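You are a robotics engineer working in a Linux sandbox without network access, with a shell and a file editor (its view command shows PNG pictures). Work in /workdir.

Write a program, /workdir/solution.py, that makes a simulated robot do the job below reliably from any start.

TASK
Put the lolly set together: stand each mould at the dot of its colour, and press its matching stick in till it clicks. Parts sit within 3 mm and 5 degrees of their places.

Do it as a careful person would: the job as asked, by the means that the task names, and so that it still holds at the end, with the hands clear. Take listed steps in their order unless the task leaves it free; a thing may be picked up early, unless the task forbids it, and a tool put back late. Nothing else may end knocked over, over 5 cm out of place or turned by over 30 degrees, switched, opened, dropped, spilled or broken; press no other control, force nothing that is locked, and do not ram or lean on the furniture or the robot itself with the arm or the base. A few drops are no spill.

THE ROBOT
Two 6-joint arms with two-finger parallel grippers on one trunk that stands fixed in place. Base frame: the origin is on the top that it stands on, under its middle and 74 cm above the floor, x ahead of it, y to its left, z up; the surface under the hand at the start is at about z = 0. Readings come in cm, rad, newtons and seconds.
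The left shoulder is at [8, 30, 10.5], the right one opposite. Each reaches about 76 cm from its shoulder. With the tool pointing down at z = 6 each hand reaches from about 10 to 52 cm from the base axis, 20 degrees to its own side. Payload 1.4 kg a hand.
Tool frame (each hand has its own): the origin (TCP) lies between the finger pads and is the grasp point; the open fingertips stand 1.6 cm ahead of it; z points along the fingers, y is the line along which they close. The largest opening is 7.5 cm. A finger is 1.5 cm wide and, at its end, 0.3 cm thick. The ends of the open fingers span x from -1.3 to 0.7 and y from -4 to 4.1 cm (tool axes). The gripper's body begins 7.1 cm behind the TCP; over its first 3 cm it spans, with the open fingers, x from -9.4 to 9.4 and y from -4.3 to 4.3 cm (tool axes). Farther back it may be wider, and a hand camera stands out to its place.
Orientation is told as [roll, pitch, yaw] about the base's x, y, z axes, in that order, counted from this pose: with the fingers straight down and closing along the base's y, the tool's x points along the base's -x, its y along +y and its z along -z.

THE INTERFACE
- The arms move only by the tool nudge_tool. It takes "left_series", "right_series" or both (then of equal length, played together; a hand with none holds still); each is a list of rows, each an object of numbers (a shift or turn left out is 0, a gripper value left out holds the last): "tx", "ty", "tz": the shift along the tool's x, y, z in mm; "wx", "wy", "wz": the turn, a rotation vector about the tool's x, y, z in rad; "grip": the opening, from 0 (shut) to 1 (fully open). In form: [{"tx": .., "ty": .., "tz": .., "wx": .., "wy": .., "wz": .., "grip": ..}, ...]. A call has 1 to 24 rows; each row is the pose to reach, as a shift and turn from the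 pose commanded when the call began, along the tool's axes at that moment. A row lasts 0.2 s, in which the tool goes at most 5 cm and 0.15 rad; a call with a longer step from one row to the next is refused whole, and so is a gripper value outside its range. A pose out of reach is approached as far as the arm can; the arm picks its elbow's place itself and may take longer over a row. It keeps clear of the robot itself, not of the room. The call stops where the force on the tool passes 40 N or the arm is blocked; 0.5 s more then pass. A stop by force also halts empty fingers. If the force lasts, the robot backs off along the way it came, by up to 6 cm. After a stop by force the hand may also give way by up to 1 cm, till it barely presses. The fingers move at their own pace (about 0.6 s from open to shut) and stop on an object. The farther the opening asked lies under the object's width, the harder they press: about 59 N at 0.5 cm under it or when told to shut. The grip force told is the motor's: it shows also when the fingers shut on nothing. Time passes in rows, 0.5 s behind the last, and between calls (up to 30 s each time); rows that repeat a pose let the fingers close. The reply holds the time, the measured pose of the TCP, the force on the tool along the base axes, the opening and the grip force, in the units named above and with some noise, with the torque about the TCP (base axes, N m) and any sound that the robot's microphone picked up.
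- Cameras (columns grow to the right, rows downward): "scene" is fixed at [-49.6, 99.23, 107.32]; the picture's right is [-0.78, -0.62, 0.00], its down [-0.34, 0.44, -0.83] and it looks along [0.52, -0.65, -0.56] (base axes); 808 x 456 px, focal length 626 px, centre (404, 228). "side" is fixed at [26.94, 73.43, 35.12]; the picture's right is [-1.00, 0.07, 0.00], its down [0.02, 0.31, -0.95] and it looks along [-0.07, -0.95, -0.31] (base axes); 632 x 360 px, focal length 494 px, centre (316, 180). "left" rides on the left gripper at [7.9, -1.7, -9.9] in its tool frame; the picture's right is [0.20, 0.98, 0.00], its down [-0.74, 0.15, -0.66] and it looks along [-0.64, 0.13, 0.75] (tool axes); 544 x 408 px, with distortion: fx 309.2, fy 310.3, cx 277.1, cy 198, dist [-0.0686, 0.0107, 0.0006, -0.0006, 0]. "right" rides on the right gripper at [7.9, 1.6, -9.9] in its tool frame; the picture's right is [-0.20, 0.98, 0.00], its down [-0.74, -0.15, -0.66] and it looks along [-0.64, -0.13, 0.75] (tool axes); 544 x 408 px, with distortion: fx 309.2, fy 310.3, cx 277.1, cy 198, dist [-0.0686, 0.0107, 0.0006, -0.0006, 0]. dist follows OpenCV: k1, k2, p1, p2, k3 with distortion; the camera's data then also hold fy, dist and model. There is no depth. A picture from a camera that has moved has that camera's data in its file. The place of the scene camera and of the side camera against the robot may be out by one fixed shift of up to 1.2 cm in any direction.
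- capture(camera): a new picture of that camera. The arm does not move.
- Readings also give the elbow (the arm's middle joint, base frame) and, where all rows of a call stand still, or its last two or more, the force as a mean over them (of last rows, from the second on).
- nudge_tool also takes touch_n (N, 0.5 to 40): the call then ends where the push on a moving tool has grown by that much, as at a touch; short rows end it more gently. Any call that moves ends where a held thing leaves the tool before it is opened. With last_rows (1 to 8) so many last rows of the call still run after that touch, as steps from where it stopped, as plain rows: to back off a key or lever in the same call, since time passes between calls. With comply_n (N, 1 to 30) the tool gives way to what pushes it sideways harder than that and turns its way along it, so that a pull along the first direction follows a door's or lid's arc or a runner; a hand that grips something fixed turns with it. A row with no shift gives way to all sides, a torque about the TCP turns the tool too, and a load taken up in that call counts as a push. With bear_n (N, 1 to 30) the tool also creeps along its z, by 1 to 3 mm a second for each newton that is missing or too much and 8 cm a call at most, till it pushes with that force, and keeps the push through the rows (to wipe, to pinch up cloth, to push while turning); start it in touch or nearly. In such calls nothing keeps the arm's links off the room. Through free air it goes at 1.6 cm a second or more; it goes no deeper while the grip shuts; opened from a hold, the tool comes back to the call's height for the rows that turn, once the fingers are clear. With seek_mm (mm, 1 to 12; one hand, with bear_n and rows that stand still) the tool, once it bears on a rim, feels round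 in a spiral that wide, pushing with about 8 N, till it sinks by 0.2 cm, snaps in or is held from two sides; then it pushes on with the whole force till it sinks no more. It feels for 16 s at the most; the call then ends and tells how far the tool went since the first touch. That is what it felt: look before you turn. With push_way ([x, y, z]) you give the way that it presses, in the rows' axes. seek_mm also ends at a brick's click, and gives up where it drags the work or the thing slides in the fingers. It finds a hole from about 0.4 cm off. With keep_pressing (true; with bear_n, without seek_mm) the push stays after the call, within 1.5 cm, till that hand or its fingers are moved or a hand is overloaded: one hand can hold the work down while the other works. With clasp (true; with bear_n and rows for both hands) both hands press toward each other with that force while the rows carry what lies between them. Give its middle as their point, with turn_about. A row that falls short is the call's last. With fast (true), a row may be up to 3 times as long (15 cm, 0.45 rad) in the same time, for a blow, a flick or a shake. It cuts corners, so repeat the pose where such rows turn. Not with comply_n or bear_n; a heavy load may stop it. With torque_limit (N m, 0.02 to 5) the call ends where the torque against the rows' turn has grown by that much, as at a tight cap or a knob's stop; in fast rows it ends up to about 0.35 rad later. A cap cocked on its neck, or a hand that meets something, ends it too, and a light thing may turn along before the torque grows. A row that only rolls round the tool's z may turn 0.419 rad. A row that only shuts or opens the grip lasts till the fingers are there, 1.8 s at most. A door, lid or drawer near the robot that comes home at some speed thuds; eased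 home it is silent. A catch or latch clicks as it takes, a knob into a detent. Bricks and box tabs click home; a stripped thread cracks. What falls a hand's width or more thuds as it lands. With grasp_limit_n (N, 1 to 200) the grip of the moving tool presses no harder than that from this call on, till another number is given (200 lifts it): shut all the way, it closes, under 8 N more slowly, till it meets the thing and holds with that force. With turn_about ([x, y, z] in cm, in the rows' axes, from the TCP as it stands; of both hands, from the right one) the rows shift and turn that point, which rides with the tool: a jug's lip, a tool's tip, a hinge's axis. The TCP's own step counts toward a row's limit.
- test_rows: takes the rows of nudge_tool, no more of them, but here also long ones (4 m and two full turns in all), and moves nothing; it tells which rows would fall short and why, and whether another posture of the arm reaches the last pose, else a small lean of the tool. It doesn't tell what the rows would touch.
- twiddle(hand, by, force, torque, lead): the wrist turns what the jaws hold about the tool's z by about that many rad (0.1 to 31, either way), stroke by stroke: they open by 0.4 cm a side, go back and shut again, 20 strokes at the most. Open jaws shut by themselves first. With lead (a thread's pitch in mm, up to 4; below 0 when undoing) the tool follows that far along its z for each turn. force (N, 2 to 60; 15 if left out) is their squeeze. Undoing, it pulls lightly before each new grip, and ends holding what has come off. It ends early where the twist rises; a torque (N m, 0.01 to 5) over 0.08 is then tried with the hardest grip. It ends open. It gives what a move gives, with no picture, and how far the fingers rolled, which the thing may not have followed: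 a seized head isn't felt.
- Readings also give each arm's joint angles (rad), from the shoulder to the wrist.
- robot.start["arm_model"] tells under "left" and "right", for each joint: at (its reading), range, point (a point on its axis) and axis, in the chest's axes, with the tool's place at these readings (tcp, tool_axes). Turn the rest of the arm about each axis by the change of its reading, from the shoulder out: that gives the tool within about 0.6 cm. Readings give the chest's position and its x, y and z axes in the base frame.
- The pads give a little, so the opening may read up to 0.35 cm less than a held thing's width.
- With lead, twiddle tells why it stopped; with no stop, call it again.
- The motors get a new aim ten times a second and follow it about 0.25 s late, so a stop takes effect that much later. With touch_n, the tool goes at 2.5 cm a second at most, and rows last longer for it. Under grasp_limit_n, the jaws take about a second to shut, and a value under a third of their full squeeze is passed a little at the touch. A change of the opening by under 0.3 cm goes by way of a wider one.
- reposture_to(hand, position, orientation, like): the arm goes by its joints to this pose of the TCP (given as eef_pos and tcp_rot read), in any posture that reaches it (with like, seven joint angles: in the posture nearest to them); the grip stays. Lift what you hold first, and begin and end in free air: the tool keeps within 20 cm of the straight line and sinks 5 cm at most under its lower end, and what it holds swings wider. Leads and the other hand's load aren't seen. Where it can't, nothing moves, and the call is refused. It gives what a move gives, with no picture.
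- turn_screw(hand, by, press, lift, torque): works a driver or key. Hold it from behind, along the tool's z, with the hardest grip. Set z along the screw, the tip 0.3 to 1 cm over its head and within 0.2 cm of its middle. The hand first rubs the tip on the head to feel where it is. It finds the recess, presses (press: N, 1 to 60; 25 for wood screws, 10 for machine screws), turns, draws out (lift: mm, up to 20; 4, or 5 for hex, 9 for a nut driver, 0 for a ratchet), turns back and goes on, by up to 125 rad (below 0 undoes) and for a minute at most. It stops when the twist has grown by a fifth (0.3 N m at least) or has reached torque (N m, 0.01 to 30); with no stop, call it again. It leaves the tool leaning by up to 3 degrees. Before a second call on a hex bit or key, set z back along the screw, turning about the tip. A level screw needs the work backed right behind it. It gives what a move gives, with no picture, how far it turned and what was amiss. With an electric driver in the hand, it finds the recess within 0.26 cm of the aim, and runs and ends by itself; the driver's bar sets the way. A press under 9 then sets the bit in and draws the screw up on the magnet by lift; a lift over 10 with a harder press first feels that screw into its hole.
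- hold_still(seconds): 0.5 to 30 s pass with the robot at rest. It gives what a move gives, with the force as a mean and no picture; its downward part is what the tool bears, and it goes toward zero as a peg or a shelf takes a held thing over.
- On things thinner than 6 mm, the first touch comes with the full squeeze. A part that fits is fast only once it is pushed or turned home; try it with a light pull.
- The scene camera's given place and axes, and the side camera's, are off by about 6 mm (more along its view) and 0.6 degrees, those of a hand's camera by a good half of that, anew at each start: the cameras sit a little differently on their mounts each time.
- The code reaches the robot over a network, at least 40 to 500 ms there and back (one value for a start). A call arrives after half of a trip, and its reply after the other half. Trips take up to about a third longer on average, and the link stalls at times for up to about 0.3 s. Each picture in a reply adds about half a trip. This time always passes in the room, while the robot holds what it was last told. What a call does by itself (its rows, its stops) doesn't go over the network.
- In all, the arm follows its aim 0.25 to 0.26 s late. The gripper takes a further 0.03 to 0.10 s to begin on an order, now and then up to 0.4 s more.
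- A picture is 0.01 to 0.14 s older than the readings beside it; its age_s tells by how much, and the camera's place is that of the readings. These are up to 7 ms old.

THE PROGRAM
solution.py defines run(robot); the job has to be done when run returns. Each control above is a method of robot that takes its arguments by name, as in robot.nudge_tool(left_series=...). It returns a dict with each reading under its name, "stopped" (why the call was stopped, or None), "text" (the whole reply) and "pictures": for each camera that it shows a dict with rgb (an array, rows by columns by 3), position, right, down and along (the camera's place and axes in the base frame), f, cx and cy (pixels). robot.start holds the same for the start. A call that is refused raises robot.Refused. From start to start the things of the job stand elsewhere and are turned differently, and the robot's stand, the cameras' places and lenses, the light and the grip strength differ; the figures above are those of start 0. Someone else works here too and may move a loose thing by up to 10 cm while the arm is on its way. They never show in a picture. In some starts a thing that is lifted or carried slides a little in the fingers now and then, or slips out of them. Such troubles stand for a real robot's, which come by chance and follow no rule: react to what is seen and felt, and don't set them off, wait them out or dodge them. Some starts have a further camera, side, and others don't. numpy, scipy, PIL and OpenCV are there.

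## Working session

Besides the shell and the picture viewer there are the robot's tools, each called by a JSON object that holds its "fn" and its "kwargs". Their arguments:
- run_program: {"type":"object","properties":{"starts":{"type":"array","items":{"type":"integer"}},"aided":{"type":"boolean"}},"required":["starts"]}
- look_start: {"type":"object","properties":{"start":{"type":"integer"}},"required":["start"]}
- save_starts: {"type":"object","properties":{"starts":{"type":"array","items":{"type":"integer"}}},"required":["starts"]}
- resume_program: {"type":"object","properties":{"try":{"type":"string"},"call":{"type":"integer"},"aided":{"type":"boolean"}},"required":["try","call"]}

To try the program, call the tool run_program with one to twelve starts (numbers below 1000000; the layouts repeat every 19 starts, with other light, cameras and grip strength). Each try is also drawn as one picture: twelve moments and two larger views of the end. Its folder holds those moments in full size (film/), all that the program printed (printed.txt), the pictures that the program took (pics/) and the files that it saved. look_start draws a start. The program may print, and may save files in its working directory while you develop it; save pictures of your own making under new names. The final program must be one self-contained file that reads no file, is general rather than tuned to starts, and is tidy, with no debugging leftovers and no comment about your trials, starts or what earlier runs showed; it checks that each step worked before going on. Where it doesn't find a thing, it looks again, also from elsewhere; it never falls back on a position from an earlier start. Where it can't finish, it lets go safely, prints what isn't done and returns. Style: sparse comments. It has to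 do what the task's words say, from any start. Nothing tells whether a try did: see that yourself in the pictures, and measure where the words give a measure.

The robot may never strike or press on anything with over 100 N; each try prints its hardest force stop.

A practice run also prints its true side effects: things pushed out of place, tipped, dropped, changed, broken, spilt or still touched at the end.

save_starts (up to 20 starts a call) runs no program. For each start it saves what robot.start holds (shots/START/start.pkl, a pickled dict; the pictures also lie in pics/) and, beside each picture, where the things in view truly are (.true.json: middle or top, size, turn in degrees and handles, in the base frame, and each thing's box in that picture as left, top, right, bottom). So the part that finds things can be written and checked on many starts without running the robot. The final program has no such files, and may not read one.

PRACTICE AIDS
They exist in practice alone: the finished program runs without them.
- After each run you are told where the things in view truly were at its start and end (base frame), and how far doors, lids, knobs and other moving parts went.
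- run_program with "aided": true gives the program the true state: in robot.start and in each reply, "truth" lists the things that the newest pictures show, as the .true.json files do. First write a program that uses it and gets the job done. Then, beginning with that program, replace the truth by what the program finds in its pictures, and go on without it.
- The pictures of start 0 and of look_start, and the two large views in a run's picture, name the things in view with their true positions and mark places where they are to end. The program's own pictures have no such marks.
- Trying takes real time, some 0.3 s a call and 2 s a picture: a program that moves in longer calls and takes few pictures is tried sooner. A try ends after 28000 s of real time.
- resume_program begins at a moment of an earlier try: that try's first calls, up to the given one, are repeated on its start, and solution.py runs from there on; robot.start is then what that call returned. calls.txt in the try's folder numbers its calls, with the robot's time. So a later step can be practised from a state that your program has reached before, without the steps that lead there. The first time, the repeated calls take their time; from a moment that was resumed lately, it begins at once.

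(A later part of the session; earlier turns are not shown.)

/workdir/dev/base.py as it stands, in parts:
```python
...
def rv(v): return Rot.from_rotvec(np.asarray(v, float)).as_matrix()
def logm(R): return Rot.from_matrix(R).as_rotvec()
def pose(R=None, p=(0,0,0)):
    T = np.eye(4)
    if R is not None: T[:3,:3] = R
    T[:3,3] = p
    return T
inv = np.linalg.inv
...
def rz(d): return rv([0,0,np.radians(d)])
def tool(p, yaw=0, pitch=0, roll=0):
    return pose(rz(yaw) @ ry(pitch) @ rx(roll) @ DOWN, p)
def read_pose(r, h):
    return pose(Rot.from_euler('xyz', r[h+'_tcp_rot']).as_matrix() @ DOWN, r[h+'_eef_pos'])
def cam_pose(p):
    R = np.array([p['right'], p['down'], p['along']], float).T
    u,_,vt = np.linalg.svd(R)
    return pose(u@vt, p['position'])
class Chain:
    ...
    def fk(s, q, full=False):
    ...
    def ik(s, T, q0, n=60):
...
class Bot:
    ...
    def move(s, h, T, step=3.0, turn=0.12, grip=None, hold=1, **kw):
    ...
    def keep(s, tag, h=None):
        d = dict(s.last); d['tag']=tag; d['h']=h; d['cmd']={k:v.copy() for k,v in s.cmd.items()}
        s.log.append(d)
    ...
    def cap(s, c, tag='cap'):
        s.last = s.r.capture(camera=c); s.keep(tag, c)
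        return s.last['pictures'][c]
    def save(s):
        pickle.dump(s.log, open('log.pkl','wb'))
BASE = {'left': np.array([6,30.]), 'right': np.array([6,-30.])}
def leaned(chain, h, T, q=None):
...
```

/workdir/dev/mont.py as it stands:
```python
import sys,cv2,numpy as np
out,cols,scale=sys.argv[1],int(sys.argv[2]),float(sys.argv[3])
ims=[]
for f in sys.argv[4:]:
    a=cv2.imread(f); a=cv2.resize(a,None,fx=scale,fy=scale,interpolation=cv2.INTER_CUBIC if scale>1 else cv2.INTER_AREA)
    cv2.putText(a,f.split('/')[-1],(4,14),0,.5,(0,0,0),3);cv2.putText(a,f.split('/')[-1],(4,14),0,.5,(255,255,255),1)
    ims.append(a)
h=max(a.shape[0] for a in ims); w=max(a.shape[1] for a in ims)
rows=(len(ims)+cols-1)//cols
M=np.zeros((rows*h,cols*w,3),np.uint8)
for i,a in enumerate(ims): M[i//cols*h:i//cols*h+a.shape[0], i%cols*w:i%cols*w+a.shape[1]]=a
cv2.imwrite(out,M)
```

View /workdir/v/a.png

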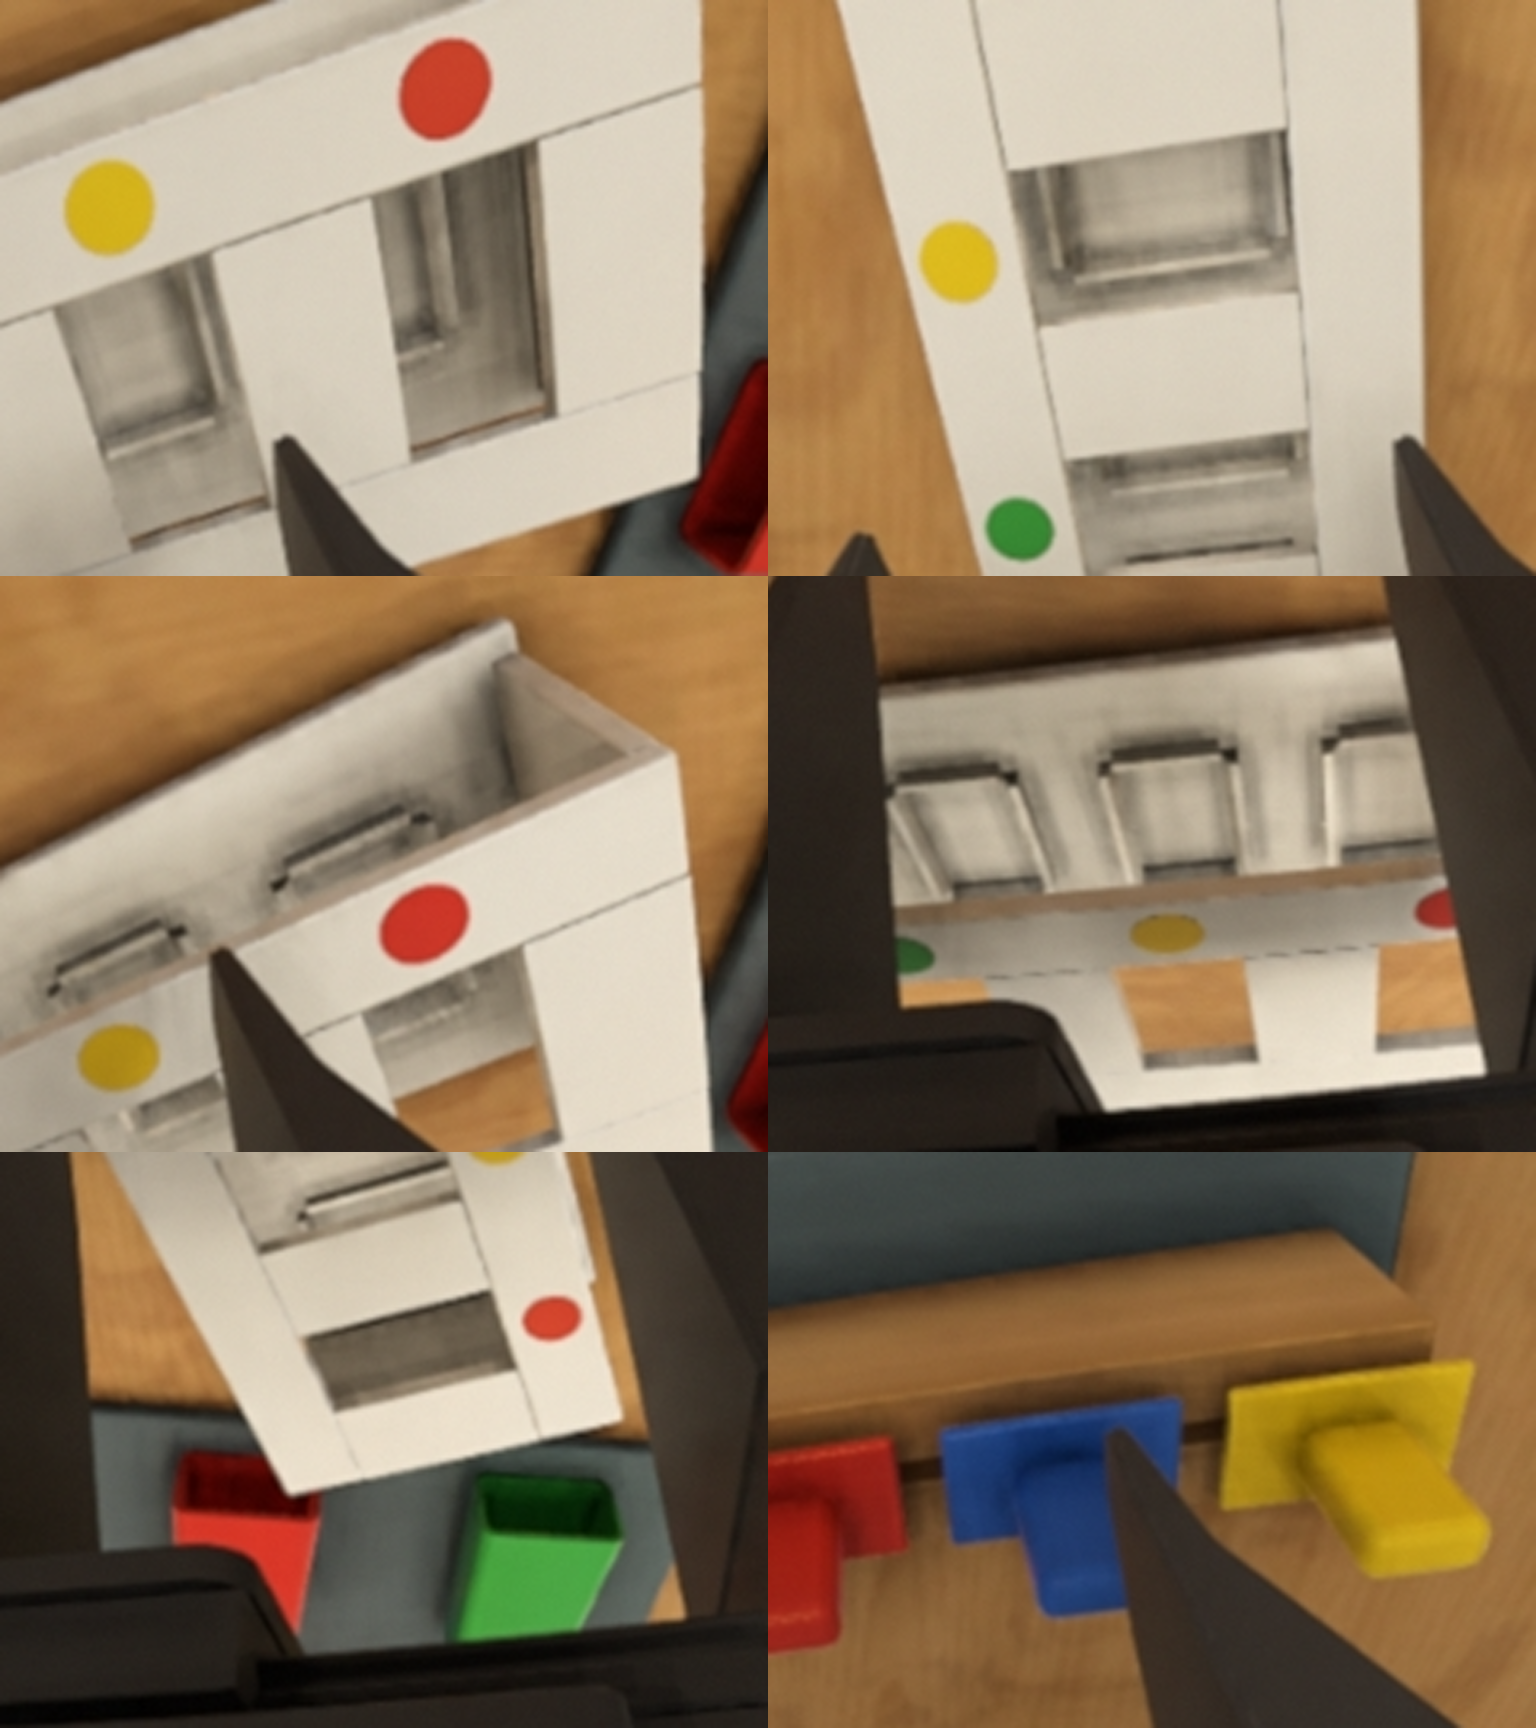

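```bash
cd /workdir; cat > dev/vis.py <<'EOF'
from base import *
from scipy.optimize import least_squares
from scipy.ndimage import map_coordinates
class View:
    def __init__(s, p):
        s.rgb = np.asarray(p['rgb']); s.img = s.rgb.astype(np.float32)
        s.T = cam_pose(p); s.f = np.array([p['f'], p.get('fy', p['f'])]); s.c = np.array([p['cx'], p['cy']])
        s.dist = np.array(p.get('dist', np.zeros(5)), float); s.h, s.w = s.rgb.shape[:2]
    def px(s, P):
        z = np.maximum(P[...,2], 1e-3); x = P[...,0]/z; y = P[...,1]/z
        r2 = np.minimum(x*x+y*y, 2.5); k1,k2,p1,p2,k3 = s.dist
        g = 1+r2*(k1+r2*(k2+r2*k3))
        return np.stack([x*g+2*p1*x*y+p2*(r2+2*x*x), y*g+p1*(r2+2*y*y)+2*p2*x*y], -1)*s.f+s.c
    def ray(s, uv):
        K = np.array([[s.f[0],0,s.c[0]],[0,s.f[1],s.c[1]],[0,0,1]])
        n = cv2.undistortPoints(np.asarray(uv,float).reshape(-1,1,2), K, s.dist).reshape(-1,2)
        return np.c_[n, np.ones(len(n))]
    def sample(s, uv):
        return cv2.remap(s.img, uv[...,0].astype(np.float32), uv[...,1].astype(np.float32), cv2.INTER_LINEAR, borderMode=cv2.BORDER_REPLICATE)
def ap(T, P): return np.asarray(P,float) @ T[:3,:3].T + T[:3,3]
def twist(x): return pose(rv(x[3:6]), x[:3])
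def load(run):
    return pickle.load(open(f'/workdir/runs/{run}/log.pkl','rb'))
def draw(v, lines, s=3, col=(255,0,255), img=None):
    a = img if img is not None else cv2.resize(v.rgb[...,::-1], None, fx=s, fy=s, interpolation=cv2.INTER_CUBIC)
    for L in lines:
        uv = (v.px(L)+0.5)*s-0.5
        cv2.polylines(a, [np.round(uv*16).astype(np.int32)], False, col, 1, cv2.LINE_AA, 4)
    return a
EOF
cat > dev/m1.py <<'EOF'
from vis import *
L=[d for d in load('003_start4') if d['tag']=='cap']
V=[View(list(d['pictures'].values())[0]) for d in L]
TS=pose(rz(-72),[34.3,-13,0])
# manual points: (view, key, uv)
def z(x0,y0,ox,oy,pts): return {k:((u-ox+.5)/3.2-.5+x0,(v-oy+.5)/3.2-.5+y0) for k,(u,v) in pts.items()}
obs={1:{**z(270,0,0,0,{'d0':(445,89),'d1':(109,207),'h0--':(538,141),'h0+-':(372,197),'h0++':(413,461),'h0-+':(556,416),'h1--':(212,251),'h1+-':(53,304),'h1++':(135,551),'c-+':(699,479)}),'d2':(206.5,101),'d3':(119.5,135),'c+-':(52.5,143.5)},
 3:{**z(160,0,768,0,{'d1':(959,262),'d2':(1020,529),'h1--':(1008,170),'h1-+':(1286,128),'h1++':(1299,292),'h1+-':(1040,326),'h2--':(1066,461),'h2-+':(1309,430)}),'d3':(253,230),'c+-':(249,269.5),'c++':(365,259)},
 4:{**z(290,20,0,576,{'d0':(425,924),'d1':(119,1057),'c--':(676,757),'h0--':(524,944),'h0+-':(361,1014),'h0-+':(563,1143),'b--':(507,618)}),'d2':(247,205),'c-+':(512,208)},
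 2:{**z(180,200,0,1152,{'d0':(552,1319),'c--':(622,1419),'c-+':(288,1496),'h0--':(515,1370),'h0-+':(335,1412),'h0++':(302,1336),'h0+-':(491,1291)}),'d1':(335.5,194.5),'d2':(313.5,121.5),'d3':(284.5,28)}}
def pt(k,g):
    Lh,Wh,p,a,b,d=g; S={'+':1,'-':-1}
    if k[0]=='d': return [(int(k[1])-1.5)*p,-d,6.3]
    if k[0]=='h': return [(int(k[1])-1.5)*p+S[k[2]]*a,S[k[3]]*b,6.3]
    if k[0]=='c': return [S[k[1]]*Lh,S[k[2]]*Wh,6.3]
    if k[0]=='b': return [S[k[1]]*11.8,S[k[2]]*5,0]
ids=list(obs)
def res(x):
    r=[]
    for j,i in enumerate(ids):
        T=inv(V[i].T@twist(x[6+6*j:12+6*j]))@TS
        for k,uv in obs[i].items(): r+=list(V[i].px(ap(T,pt(k,x[:6])))-uv)
        r+=list(x[6+6*j:9+6*j]*.3)
    return np.array(r)
s=least_squares(res,np.r_[11.5,4.5,5.4,1.4,2.5,3.5,np.zeros(6*len(ids))],loss='soft_l1')
print(s.x[:6],np.std(s.fun))
for j,i in enumerate(ids):
    x=s.x[6+6*j:12+6*j]; Tc=V[i].T@twist(x); Tt=read_pose(L[i],'right'); Tt2=Tc@inv(V[i].T)@Tt
    print(i,'cam shift',Tc[:3,3]-V[i].T[:3,3],'rot',np.degrees(logm(Tc[:3,:3]@V[i].T[:3,:3].T)),'tcp',Tt2[:3,3]-Tt[:3,3])
print(inv(read_pose(L[1],'right'))@V[1].T, inv(read_pose(L[3],'right'))@V[3].T)
print(L[1]['truth'][:2] if 'truth' in L[1] else L[1].keys())
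EOF
cd dev; python3 m1.py
```

```text
[11.603  4.479  5.192  1.307  2.317  3.48 ] 0.5029990877505722Traceback (most recent call last):
  File "/workdir/dev/m1.py", line 28, in <module>
    x=s.x[6+6*j:12+6*j]; Tc=V[i].T@twist(x); Tt=read_pose(L[i],'right'); Tt2=Tc@inv(V[i].T)@Tt
                                                ~~~~~~~~~^^^^^^^^^^^^^^
  File "/workdir/dev/base.py", line 20, in read_pose
    return pose(Rot.from_euler('xyz', r[h+'_tcp_rot']).as_matrix() @ DOWN, r[h+'_eef_pos'])
                                      ~^^^^^^^^^^^^^^
KeyError: 'right_tcp_rot'
```

```bash
cd /workdir/dev; python3 - <<'EOF'
from vis import *
L=load('003_start4')
print(L[3].keys(), L[3]['text'], {k:v for k,v in L[3]['pictures']['right'].items() if k!='rgb'})
print(L[2].keys())
print(L[3]['truth'])
EOF
sed -i "s/^L=\[d for d in load('003_start4') if d\['tag'\]=='cap'\]/A=load('003_start4'); L=[]; cur={}\nfor d in A:\n    cur={**cur,**d}\n    if d['tag']=='cap': L.append(cur)/" m1.py; python3 m1.py | cut -c1-300
```

```text
dict_keys(['stopped', 'text', 'taken', 'truth', 'pictures', 'tag', 'h', 'cmd']) taken {'position': array([ 24.31, -14.07,  24.9 ]), 'right': array([0.201, 0.98 , 0.013]), 'down': array([ 0.802, -0.172,  0.572]), 'along': array([ 0.562, -0.104, -0.82 ]), 'f': 309.2, 'cx': 277.1, 'cy': 198.0, 'fy': 310.3, 'dist': array([-0.069,  0.011,  0.001, -0.001,  0.   ]), 'model': 'radial', 'age_s': 0.038}
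dict_keys(['stopped', 'text', 'time', 'left_eef_pos', 'left_tcp_rot', 'left_wrist_force', 'left_torque', 'left_gripper_width', 'left_finger_force', 'left_joint angles', 'left_elbow', 'right_eef_pos', 'right_tcp_rot', 'right_wrist_force', 'right_torque', 'right_gripper_width', 'right_finger_force', 'right_joint angles', 'right_elbow', "right joints allow a turn about the tool's z of", 'chest position', 'chest axes', 'truth', 'pictures', 'tag', 'h', 'cmd'])
[{'name': 'lolly stand', 'centre': [34.3, -13.0, 3.2], 'size': [23.6, 10.0, 6.3], 'yaw': -72.0, 'tilt': 0, 'foot_top_z': [0.0, 6.3]}, {'name': 'red lolly mould', 'centre': [37.2, 8.4, 2.0], 'size': [2.6, 4.8, 8.8], 'yaw': -96.0, 'tilt': 89, 'foot_top_z': [0.6, 3.4]}, {'name': 'yellow lolly mould', 'centre': [28.6, 21.8, 2.0], 'size': [2.6, 4.8, 8.8], 'yaw': -96.0, 'tilt': 89, 'foot_top_z': [0.6, 3.4]}, {'name': 'green lolly mould', 'centre': [27.2, 9.5, 2.0], 'size': [2.6, 4.8, 8.8], 'yaw': -96.0, 'tilt': 89, 'foot_top_z': [0.6, 3.4]}, {'name': 'blue lolly mould', 'centre': [38.5, 20.8, 2.0], 'size': [2.6, 4.8, 8.8], 'yaw': -96.0, 'tilt': 89, 'foot_top_z': [0.6, 3.4]}, {'name': 'red lolly stick', 'centre': [33.7, -47.4, 7.0], 'size': [3.0, 5.2, 10.3], 'yaw': -81.0, 'tilt': 0, 'foot_top_z': [1.8, 12.1]}, {'name': 'yellow lolly stick', 'centre': [46.0, -45.6, 7.0], 'size': [3.0, 5.2, 10.3], 'yaw': -81.0, 'tilt': 0, 'foot_top_z': [1.8, 12.1]}, {'name': 'green lolly stick', 'centre': [27.6, -48.4, 7.0], 'size': [3.0, 5.2, 10.3], 'yaw': -81.0, 'tilt': 0, 'foot_top_z': [1.8, 12.1]}, {'name': 'blue lolly stick', 'centre': [39.9, -46.5, 7.0], 'size': [3.0, 5.2, 10.3], 'yaw': -81.0, 'tilt': 0, 'foot_top_z': [1.8, 12.1]}, {'name': 'mould board', 'centre': [32.9, 15.1, 0.4], 'size': [24.0, 22.0, 0.8], 'yaw': -96.0, 'tilt': 0, 'foot_top_z':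 [0.0, 0.8]}, {'name': 'lolly set leaflet', 'centre': [59.2, -13.7, 13.3], 'size': [42.0, 19.3, 26.5], 'yaw': -86.0, 'tilt': 0, 'foot_top_z': [0.0, 26.5]}, {'name': 'stick board', 'centre': [36.8, -47.0, 3.4], 'size': [12.0, 27.0, 6.8], 'yaw': -81.0, 'tilt': 0, 'foot_top_z': [0.0, 6.8]}, {'name': 'wooden tray', 'centre': [40.0, 62.2, 1.3], 'size': [21.0, 27.0, 2.5], 'yaw': -90.0, 'tilt': 0, 'foot_top_z': [0.0, 2.5]}, {'name': 'folded green t-shirt', 'centre': [11.6, 60.8, 3.0], 'size': [18.0, 19.9, 2.0], 'yaw': -89.0, 'tilt': 0, 'foot_top_z': [1.8, 4.3]}, {'name': 'folded green t-shirt', 'centre': [12.1, 61.3, 1.0], 'size': [18.0, 19.9, 2.0], 'yaw': -91.0, 'tilt': 0, 'foot_top_z': [-0.2, 2.2]}]
[11.603  4.479  5.192  1.307  2.317  3.48 ] 0.5029990877505722
1 cam shift [0.083 0.017 0.003] rot [-0.186 -0.303  0.351] tcp [0.141 0.02  0.036]
3 cam shift [-0.33  -0.129  0.09 ] rot [ 0.134 -0.725  0.99 ] tcp [-0.076 -0.092  0.083]
4 cam shift [0.221 0.01  0.282] rot [-0.788  1.08   1.14 ] tcp [0.065 0.022 0.163]
2 cam shift [-0.266  0.071  0.053] rot [-0.135 -0.293  0.495] tcp [-0.26   0.048  0.041]
[[ -0.202  -0.738  -0.643   7.874]
 [  0.979  -0.152  -0.133   1.763]
 [ -0.     -0.657   0.754 -10.086]
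 [  0.      0.      0.      1.   ]] [[ -0.202  -0.738  -0.643   8.025]
 [  0.979  -0.153  -0.133   1.733]
 [ -0.     -0.657   0.754 -10.053]
 [  0.      0.      0.      1.   ]]
[{'name': 'lolly stand', 'centre': [34.3, -13.0, 3.2], 'size': [23.6, 10.0, 6.3], 'yaw': -72.0, 'tilt': 0, 'foot_top_z': [0.0, 6.3]}, {'name': 'red lolly mould', 'centre': [37.2, 8.4, 2.0], 'size': [2.6, 4.8, 8.8], 'yaw': -96.0, 'tilt': 89, 'foot_top_z': [0.6, 3.4]}]
```

```bash
cd /workdir/dev; python3 - <<'EOF'
from vis import *
A=load('003_start4'); cur={}
for d in A:
    cur={**cur,**d}
    if d['tag']=='cap' and d['h']!='scene':
        h=d['h']; X=inv(read_pose(cur,h))@cam_pose(d['pictures'][h]); print(h,X[:3,3],np.degrees(logm(X[:3,:3])), d['pictures'][h]['age_s'])
for s in range(19):
    d=pickle.load(open(f'../shots/{s}/start.pkl','rb'))
    print(s,*[np.r_[(X:=inv(read_pose(d,h))@cam_pose(d['pictures'][h]))[:3,3],np.degrees(logm(X[:3,:3]))] for h in ('left','right')], d['pictures']['left']['cx'],d['pictures']['left']['dist'])
EOF
python3 mont.py ../v/a.png 4 0.75 $(for s in 1 2 3 5 6 7 9 12; do echo ../shots/$s/pics/000_left.png ../shots/$s/pics/000_right.png; done)
```

```text
right [  7.867   1.781 -10.069] [-29.527 -36.27   96.776] 0.038
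right [  7.874   1.763 -10.086] [-29.534 -36.247  96.778] 0.024
right [  7.814   1.573 -10.087] [-29.446 -36.232  96.835] 0.019
right [  8.025   1.733 -10.053] [-29.522 -36.237  96.797] 0.046
right [  7.861   1.744 -10.073] [-29.571 -36.18   96.764] 0.047
right [  7.854   1.726 -10.076] [-29.512 -36.262  96.844] 0.023
right [  7.858   1.783 -10.063] [-29.499 -36.277  96.838] 0.021
right [  8.007   1.709 -10.057] [-29.476 -36.212  96.809] 0.022
right [  7.99    1.712 -10.082] [-29.498 -36.128  96.872] 0.017
left [ 7.61  -1.639 -9.63 ] [-34.351 -27.933  74.716] 0.019
left [ 7.617 -1.642 -9.604] [-34.426 -27.892  74.733] 0.035
left [ 7.656 -1.634 -9.603] [-34.403 -27.957  74.694] 0.021
right [ 7.732  1.632 -9.965] [-29.518 -36.29   96.811] 0.036
right [ 7.729  1.627 -9.966] [-29.529 -36.305  96.814] 0.038
0 [  7.87   -1.719  -9.865 -34.336 -27.93   74.748] [  7.999   1.71  -10.07  -29.446 -36.242  96.848] 277.1 [-0.069  0.011  0.001 -0.001  0.   ]
1 [  7.832  -1.644  -9.832 -34.362 -27.931  74.647] [  8.007   1.658 -10.078 -29.504 -36.169  96.737] 277.1 [-0.069  0.011  0.001 -0.001  0.   ]
2 [  7.899  -1.719  -9.848 -34.239 -27.964  74.603] [  7.913   1.724 -10.047 -29.476 -36.345  96.708] 277.1 [-0.069  0.011  0.001 -0.001  0.   ]
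3 [  7.929  -1.719  -9.839 -34.315 -28.006  74.695] [  7.854   1.809 -10.118 -29.491 -36.372  96.858] 277.1 [-0.069  0.011  0.001 -0.001  0.   ]
4 [  7.697  -1.647  -9.612 -34.315 -27.91   74.645] [  7.846   1.746 -10.066 -29.49  -36.278  96.746] 277.1 [-0.069  0.011  0.001 -0.001  0.   ]
5 [  7.883  -1.674  -9.894 -34.527 -28.016  74.702] [  7.93    1.729 -10.053 -29.668 -36.205  96.914] 277.1 [-0.069  0.011  0.001 -0.001  0.   ]
6 [  7.984  -1.676  -9.852 -34.244 -28.019  74.691] [  7.785   1.754 -10.094 -29.422 -36.348  96.76 ] 277.1 [-0.069  0.011  0.001 -0.001  0.   ]
7 [  7.95   -1.589  -9.881 -34.312 -28.01   74.665] [  7.825   1.553 -10.04  -29.501 -36.296  96.752] 277.1 [-0.069  0.011  0.001 -0.001  0.   ]
8 [  7.868  -1.539  -9.815 -34.328 -27.992  74.804] [  7.935   1.507 -10.108 -29.57  -36.317  96.9  ] 277.1 [-0.069  0.011  0.001 -0.001  0.   ]
9 [  7.83   -1.641  -9.83  -34.307 -28.032  74.699] [  8.016   1.638 -10.103 -29.419 -36.294  96.73 ] 277.1 [-0.069  0.011  0.001 -0.001  0.   ]
10 [  7.959  -1.62   -9.897 -34.309 -28.022  74.726] [  7.814   1.604 -10.046 -29.645 -36.31   96.874] 277.1 [-0.069  0.011  0.001 -0.001  0.   ]
11 [  7.952  -1.694  -9.84  -34.282 -27.963  74.728] [  7.83    1.78  -10.096 -29.489 -36.232  96.9  ] 277.1 [-0.069  0.011  0.001 -0.001  0.   ]
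12 [  7.823  -1.714  -9.872 -34.246 -28.003  74.806] [  7.977   1.659 -10.085 -29.446 -36.304  96.873] 277.1 [-0.069  0.011  0.001 -0.001  0.   ]
13 [  7.953  -1.594  -9.866 -34.245 -27.957  74.723] [  7.805   1.576 -10.085 -29.41  -36.284  96.825] 277.1 [-0.069  0.011  0.001 -0.001  0.   ]
14 [  7.892  -1.593  -9.844 -34.377 -27.948  74.61 ] [  7.884   1.505 -10.089 -29.561 -36.288  96.667] 277.1 [-0.069  0.011  0.001 -0.001  0.   ]
15 [  7.818  -1.599  -9.825 -34.435 -27.945  74.643] [  8.089   1.579 -10.028 -29.475 -36.212  96.797] 277.1 [-0.069  0.011  0.001 -0.001  0.   ]
16 [  7.899  -1.599  -9.87  -34.293 -27.955  74.592] [  7.785   1.586 -10.075 -29.532 -36.183  96.772] 277.1 [-0.069  0.011  0.001 -0.001  0.   ]
17 [  7.889  -1.579  -9.867 -34.319 -28.038  74.648] [  7.84    1.59  -10.082 -29.481 -36.253  96.787] 277.1 [-0.069  0.011  0.001 -0.001  0.   ]
18 [  7.842  -1.684  -9.85  -34.379 -28.018  74.791] [  8.059   1.729 -10.13  -29.482 -36.291  96.909] 277.1 [-0.069  0.011  0.001 -0.001  0.   ]
```

View /workdir/v/a.png

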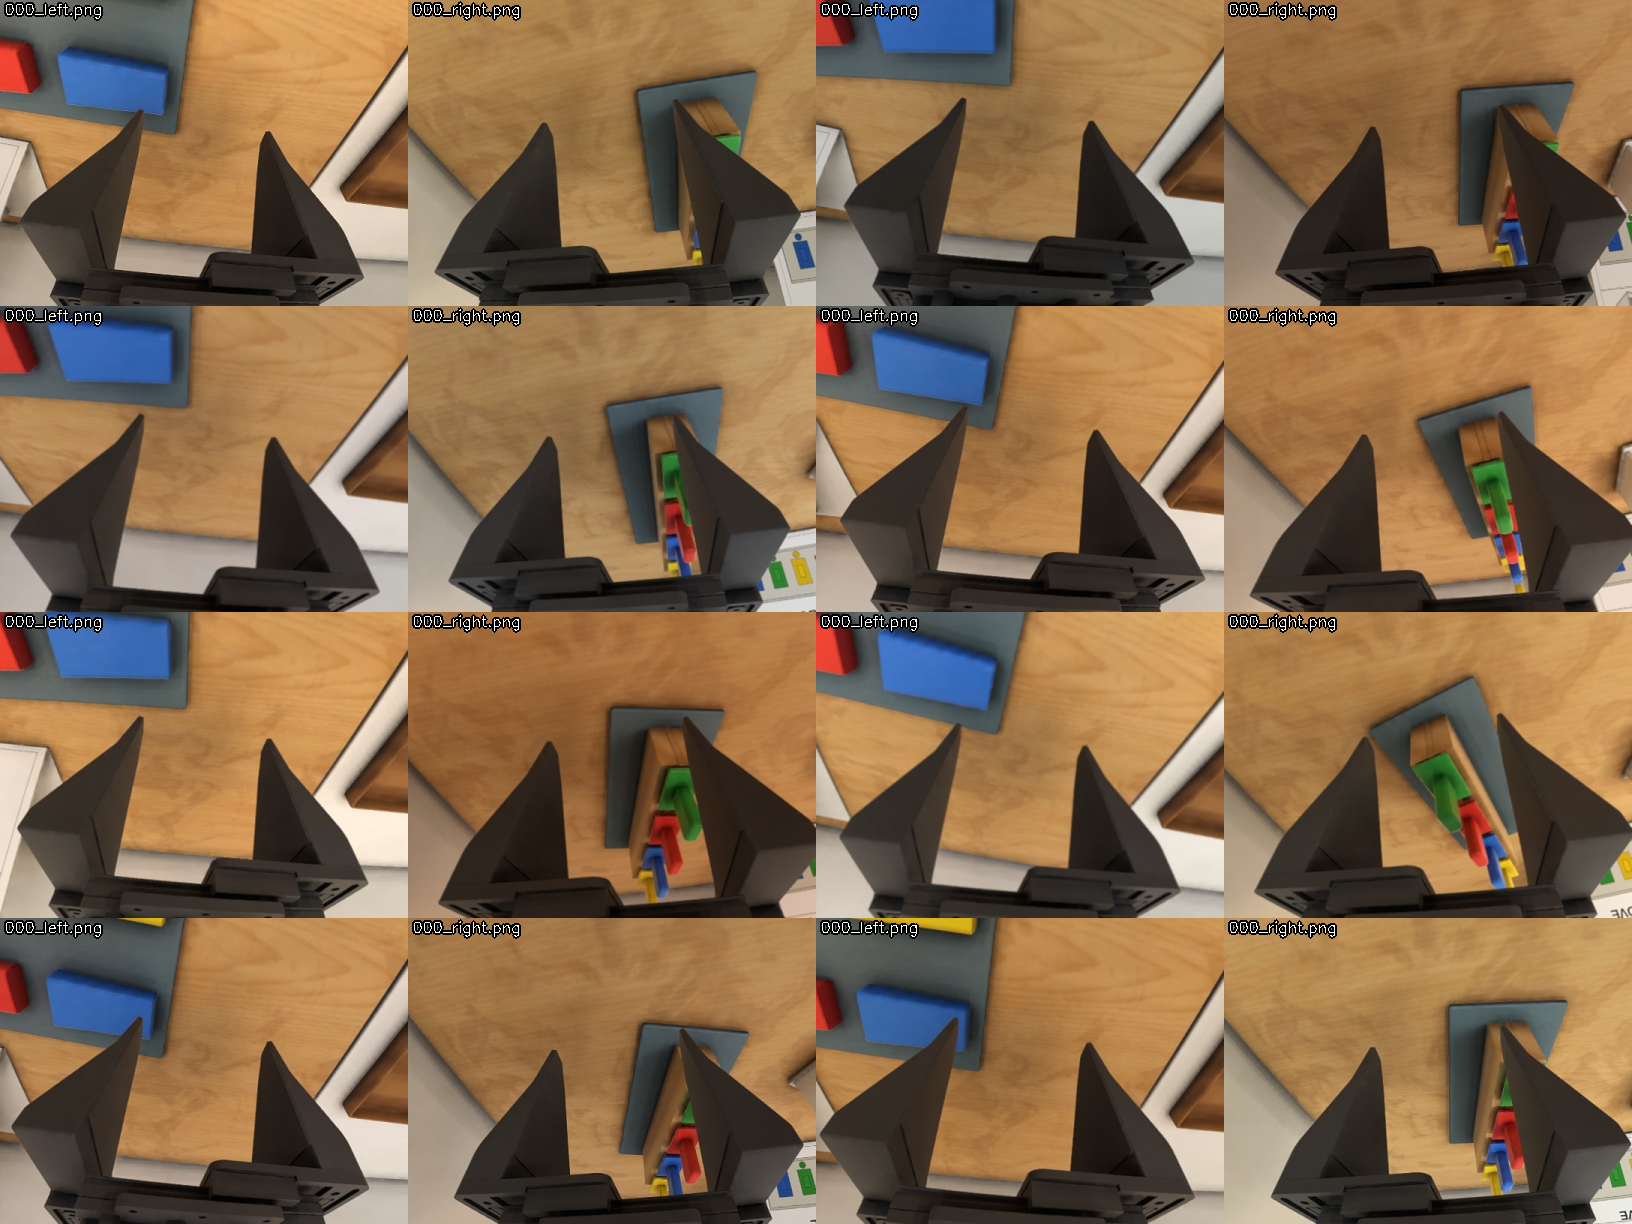

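```bash
cd /workdir; python3 - <<'EOF'
import re
s=open('dev/base.py').read()
s=s.replace("s.last = s.r.capture(camera=c); s.keep(tag, c)\n        return s.last['pictures'][c]","s.last = {**s.last, **s.r.capture(camera=c)}; s.keep(tag, c)\n        return s.last['pictures'][c]")
open('dev/base.py','w').write(s)
EOF
cat > dev/e2.py <<'EOF'
def run(robot):
    b = Bot(robot)
    ch = {h: Chain(robot.start,h) for h in BASE}
    rng=np.random.default_rng(0)
    def go(h,T,**k):
        T=leaned(ch[h],h,T)
        return b.move(h,T,**k)
    go('right', tool([20,-48,16],0))
    go('right', tool([20,-25,14],0))
    go('left', tool([30,32,10],30))
    for g in (1,.75,.5,.3,.1,0):
        for h in BASE:
            b.move(h,b.cmd[h],grip=g,hold=3); b.cap(h,'finger')
    for h in BASE: b.move(h,b.cmd[h],grip=1,hold=3)
    h='right'
    go(h, tool([32,-16,14],0))
    q,_=ch[h].ik(b.cmd[h],b.q(h))
    for k in range(3):
        b.last=robot.hold_still(seconds=1); b.keep('hold',h)
    for j in range(6):
        for d in [.004]*7+[-.004]*14+[.004]*7:
            q[j]+=d
            b.move(h,ch[h].fk(q),hold=0); b.log[-1]['tag']='step%d'%j; b.log[-1]['qc']=q.copy()
    b.save()
EOF
cat dev/base.py dev/e2.py > solution.py
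```

```text
(no output)
```

{"fn": "run_program", "kwargs": {"starts": [1,2]}}

```text
start 1: the program ran to its end; ended at 207 s after 201 calls; force stops 0; side effects: none; picture: runs/004_start1/film.png
truly, at the start (base frame, cm): lolly stand middle [33.9, -14.7, 3.2], turned -97.0 degrees; red lolly mould middle [42.0, 9.3, 2.0], turned -90.0 degrees; yellow lolly mould middle [32.0, 21.7, 2.0], turned -90.0 degrees; green lolly mould middle [32.0, 9.3, 2.0], turned -90.0 degrees; blue lolly mould middle [42.0, 21.7, 2.0], turned -90.0 degrees; red lolly stick middle [34.2, -44.0, 7.0], turned -92.0 degrees; yellow lolly stick middle [46.6, -44.5, 7.0], turned -92.0 degrees; green lolly stick middle [28.0, -43.7, 7.0], turned -92.0 degrees; blue lolly stick middle [40.4, -44.2, 7.0], turned -92.0 degrees; mould board middle [37.0, 15.5, 0.4], turned -90.0 degrees; stick board middle [37.3, -44.1, 3.4], turned -92.0 degrees; wooden tray middle [40.0, 62.2, 1.3], turned -90.0 degrees; folded green t-shirt middle [11.6, 60.8, 3.0], turned -89.0 degrees; folded green t-shirt middle [12.1, 61.3, 1.0], turned -91.0 degrees
truly, at the end (base frame, cm): lolly stand middle [33.9, -14.7, 3.2], turned -97.0 degrees; red lolly mould middle [42.0, 9.3, 2.0], turned -90.0 degrees; yellow lolly mould middle [32.0, 21.7, 2.0], turned -90.0 degrees; green lolly mould middle [32.0, 9.3, 2.0], turned -90.0 degrees; blue lolly mould middle [42.0, 21.7, 2.0], turned -90.0 degrees; red lolly stick middle [34.2, -44.0, 7.0], turned -92.0 degrees; yellow lolly stick middle [46.6, -44.5, 7.0], turned -92.0 degrees; green lolly stick middle [28.0, -43.7, 7.0], turned -92.0 degrees; blue lolly stick middle [40.4, -44.2, 7.0], turned -92.0 degrees; mould board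 middle [37.0, 15.5, 0.4], turned -90.0 degrees; lolly set leaflet middle [61.6, -11.7, 13.3], turned -92.0 degrees; stick board middle [37.3, -44.1, 3.4], turned -92.0 degrees; wooden tray middle [40.0, 62.2, 1.3], turned -90.0 degrees; folded green t-shirt middle [11.6, 60.8, 3.0], turned -89.0 degrees; folded green t-shirt middle [12.1, 61.3, 1.0], turned -91.0 degrees

start 2: the program ran to its end; ended at 176 s after 201 calls; force stops 0; side effects: none; picture: runs/004_start2/film.png
truly, at the start (base frame, cm): lolly stand middle [39.0, -16.9, 3.2], turned -85.0 degrees; red lolly mould middle [38.8, 9.6, 2.0], turned -83.0 degrees; yellow lolly mould middle [27.3, 20.8, 2.0], turned -83.0 degrees; green lolly mould middle [28.8, 8.4, 2.0], turned -83.0 degrees; blue lolly mould middle [37.3, 22.0, 2.0], turned -83.0 degrees; red lolly stick middle [34.5, -45.0, 7.0], turned -97.0 degrees; yellow lolly stick middle [46.8, -46.5, 7.0], turned -97.0 degrees; green lolly stick middle [28.4, -44.2, 7.0], turned -97.0 degrees; blue lolly stick middle [40.7, -45.7, 7.0], turned -97.0 degrees; mould board middle [33.1, 15.2, 0.4], turned -83.0 degrees; stick board middle [37.6, -45.3, 3.4], turned -97.0 degrees; wooden tray middle [40.0, 62.2, 1.3], turned -90.0 degrees
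truly, at the end (base frame, cm): lolly stand middle [39.0, -16.9, 3.2], turned -85.0 degrees; red lolly mould middle [38.8, 9.6, 2.0], turned -83.0 degrees; yellow lolly mould middle [27.3, 20.8, 2.0], turned -83.0 degrees; green lolly mould middle [28.8, 8.4, 2.0], turned -83.0 degrees; blue lolly mould middle [37.3, 22.0, 2.0], turned -83.0 degrees; red lolly stick middle [34.5, -45.0, 7.0], turned -97.0 degrees; yellow lolly stick middle [46.8, -46.5, 7.0], turned -97.0 degrees; green lolly stick middle [28.4, -44.2, 7.0], turned -97.0 degrees; blue lolly stick middle [40.7, -45.7, 7.0], turned -97.0 degrees; mould board middle [33.1, 15.2, 0.4], turned -83.0 degrees; lolly set leaflet middle [59.4, -12.7, 13.3], turned -95.0 degrees; stick board middle [37.6, -45.3, 3.4], turned -97.0 degrees; wooden tray middle [40.0, 62.2, 1.3], turned -90.0 degrees; folded green t-shirt middle [12.1, 61.3, 1.0], turned -91.0 degrees
```

```bash
cd /workdir/dev; python3 - <<'EOF'
from vis import *
for s in (1,2):
    L=load(f'004_start{s}'); st=pickle.load(open(f'../shots/{s}/start.pkl','rb')); c=Chain(st,'right')
    for d in L:
        if d['tag']=='hold': print(d['right_eef_pos'],d['right_tcp_rot'],d['right_joint angles'],d['right_wrist_force'])
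    for j in range(6):
        D=[d for d in L if d['tag']=='step%d'%j]
        q=np.array([c.ik(read_pose(d,'right'),d['qc'])[0] for d in D]); qc=np.array([d['qc'] for d in D])
        qr=np.array([np.array(d['right_joint angles'])[[0,1,3,4,5,6]] for d in D])
        print(j,'cmd-meas mrad',np.round((qc-q)[:,j]*1000).astype(int), 'others rng',np.round(np.ptp(q,axis=0)*1000), 'ik-read',np.round((q-qr).mean(0)*1000,1))
    print([ (d['h'],d[d['h']+'_gripper_width'],d[d['h']+'_finger_force']) for d in L if d['tag']=='finger'])
EOF
python3 mont.py ../v/a.png 4 0.75 $(ls ../runs/004_start1/pics/*_{right,left}.png | grep -v /000_ | sort)
```

```text
[31.94, -16.0, 14.05] [0.011, -0.007, 0.003] [0.429, 0.229, 0.0, 1.506, 1.395, 1.564, 0.426] [-2.3, -1.2, -0.4]
[31.94, -15.99, 14.05] [0.011, -0.007, 0.003] [0.429, 0.229, 0.0, 1.506, 1.395, 1.564, 0.426] [-2.4, -1.5, -0.2]
[31.95, -15.99, 14.05] [0.012, -0.007, 0.003] [0.429, 0.229, 0.0, 1.506, 1.395, 1.564, 0.426] [-1.8, -1.6, 0.3]
0 cmd-meas mrad [ 4  0  3  1  4  4  4  2 -1 -1 -2 -2 -3 -4 -3 -3 -4 -4 -3 -3 -4 -1  1  3  3  4  4  6] others rng [48.  7.  8. 12.  7.  3.] ik-read [ 0.1  0.9  0.5 -0.  -0.2  0.5]
1 cmd-meas mrad [  8   9  14   6  11   7  10   6   2  -1  -6  -9 -10 -15 -13 -14 -13 -18 -16  -8 -12  -8  -4   1   1   7   8  10] others rng [ 4. 35.  6.  7.  4.  3.] ik-read [ 0.1  0.2  0.1 -0.3 -0.3  0.4]
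2 cmd-meas mrad [  1   7   3   0   1   1   1  -2  -5  -7  -4  -3  -9  -9  -6  -4  -7  -7 -11 -11 -14 -10  -5  -1   3   5   5   3] others rng [ 3. 10. 42.  7.  2.  3.] ik-read [-0.1  0.6  0.3 -0.  -0.2  0.5]
3 cmd-meas mrad [ 5  9  3  7  6 10  2  3 -3 -5 -2 -6 -3 -6 -5 -3 -7 -5 -9 -5 -3  1  2  6  4  8  7 10] others rng [ 3.  3.  5. 51.  2.  3.] ik-read [ 0.3  1.  -0.3  0.   0.1  0.1]
4 cmd-meas mrad [ 3  2  6  3  7  5  4  0 -1  0 -5 -3 -7 -7 -8 -8 -9 -4 -6 -6 -7 -2  1  5  2  7  7  5] others rng [ 5.  3.  4. 12. 46.  4.] ik-read [ 0.  -0.3  0.3 -0.4  0.1 -0. ]
5 cmd-meas mrad [ 5  2  2  7  8  9  8  4  1 -3 -2 -5 -8 -6 -6 -5 -5 -7 -7 -8 -6 -2  1  5  5  6  6  9] others rng [ 3.  2.  3.  3.  5. 43.] ik-read [ 0.1  0.6 -0.   0.2  0.6  0.1]
[('left', 7.5, 0.0), ('right', 7.47, 0.0), ('left', 5.62, 0.0), ('right', 5.58, 0.0), ('left', 3.81, 0.1), ('right', 3.81, 0.1), ('left', 2.29, 0.2), ('right', 2.32, 0.0), ('left', 0.77, 0.1), ('right', 0.79, 0.0), ('left', 0.0, 42.9), ('right', 0.0, 43.2)]
[31.96, -16.09, 13.9] [0.009, -0.005, 0.002] [0.426, 0.229, 0.0, 1.513, 1.391, 1.564, 0.426] [-2.4, -1.2, -1.2]
[31.97, -16.08, 13.9] [0.009, -0.005, 0.002] [0.426, 0.229, 0.0, 1.513, 1.391, 1.564, 0.426] [-2.3, -0.8, -1.2]
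[31.97, -16.08, 13.9] [0.009, -0.005, 0.002] [0.426, 0.23, 0.0, 1.513, 1.391, 1.564, 0.426] [-2.5, -1.2, -1.3]
0 cmd-meas mrad [ 5  4  6  1  3  3  3  0 -1 -4 -3 -4 -4 -4 -3 -4 -2 -4 -3 -4 -1  1  1  4  3  2  5  2] others rng [51.  7. 12. 10.  4.  4.] ik-read [ 0.   0.3 -0.6  0.5  0.6  0.3]
1 cmd-meas mrad [ 10  10  12  12  10  11  11   6   3   0  -4  -8  -4  -6  -9  -6  -9 -10  -5  -7 -10  -6  -1   1   4   8  10   9] others rng [ 4. 37.  5.  6.  3.  5.] ik-read [-0.1  0.   0.5 -0.  -0.1 -0.2]
2 cmd-meas mrad [ -2  -2   3   3   5   4   3  -1  -4  -5  -2  -5 -10 -13  -9 -13  -9 -12 -11 -15 -10  -6  -3  -3   0  -4   0   1] others rng [ 4.  9. 43.  9.  5.  5.] ik-read [ 0.1 -0.3  0.   0.2 -0.2 -0.4]
3 cmd-meas mrad [ 3  9  7  7 11  0  2  0 -4  0 -4 -4 -7 -3 -1 -3 -1 -5 -2  0 -3  1  5  3  9  8  4  1] others rng [ 4.  4.  7. 51.  3.  6.] ik-read [ 0.1  0.4 -0.8  0.3 -0.2  0.3]
4 cmd-meas mrad [  4   4   8  10  12   3   1  -1  -3  -7  -5  -9  -6  -5  -9  -9  -7 -11  -5  -9  -9  -5  -3   3   2   5   4   7] others rng [ 5.  3.  5.  5. 46.  6.] ik-read [-0.3  0.4  0.6 -0.3 -0.1 -0.1]
5 cmd-meas mrad [ 3  7  4  8  4  5 10  6  2 -2 -3 -2 -7 -4 -3 -2 -1 -5 -4 -2  0  4  7  5  9  9  9 10] others rng [ 3.  2.  3.  2.  6. 47.] ik-read [-0.3  1.  -0.4  0.2  0.2 -0.6]
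[('left', 7.49, 0.0), ('right', 7.51, 0.0), ('left', 5.59, 0.0), ('right', 5.61, 0.1), ('left', 3.79, 0.0), ('right', 3.8, 0.0), ('left', 2.3, 0.0), ('right', 2.29, 0.0), ('left', 0.79, 0.0), ('right', 0.8, 0.1), ('left', 0.0, 41.2), ('right', 0.0, 41.1)]
```

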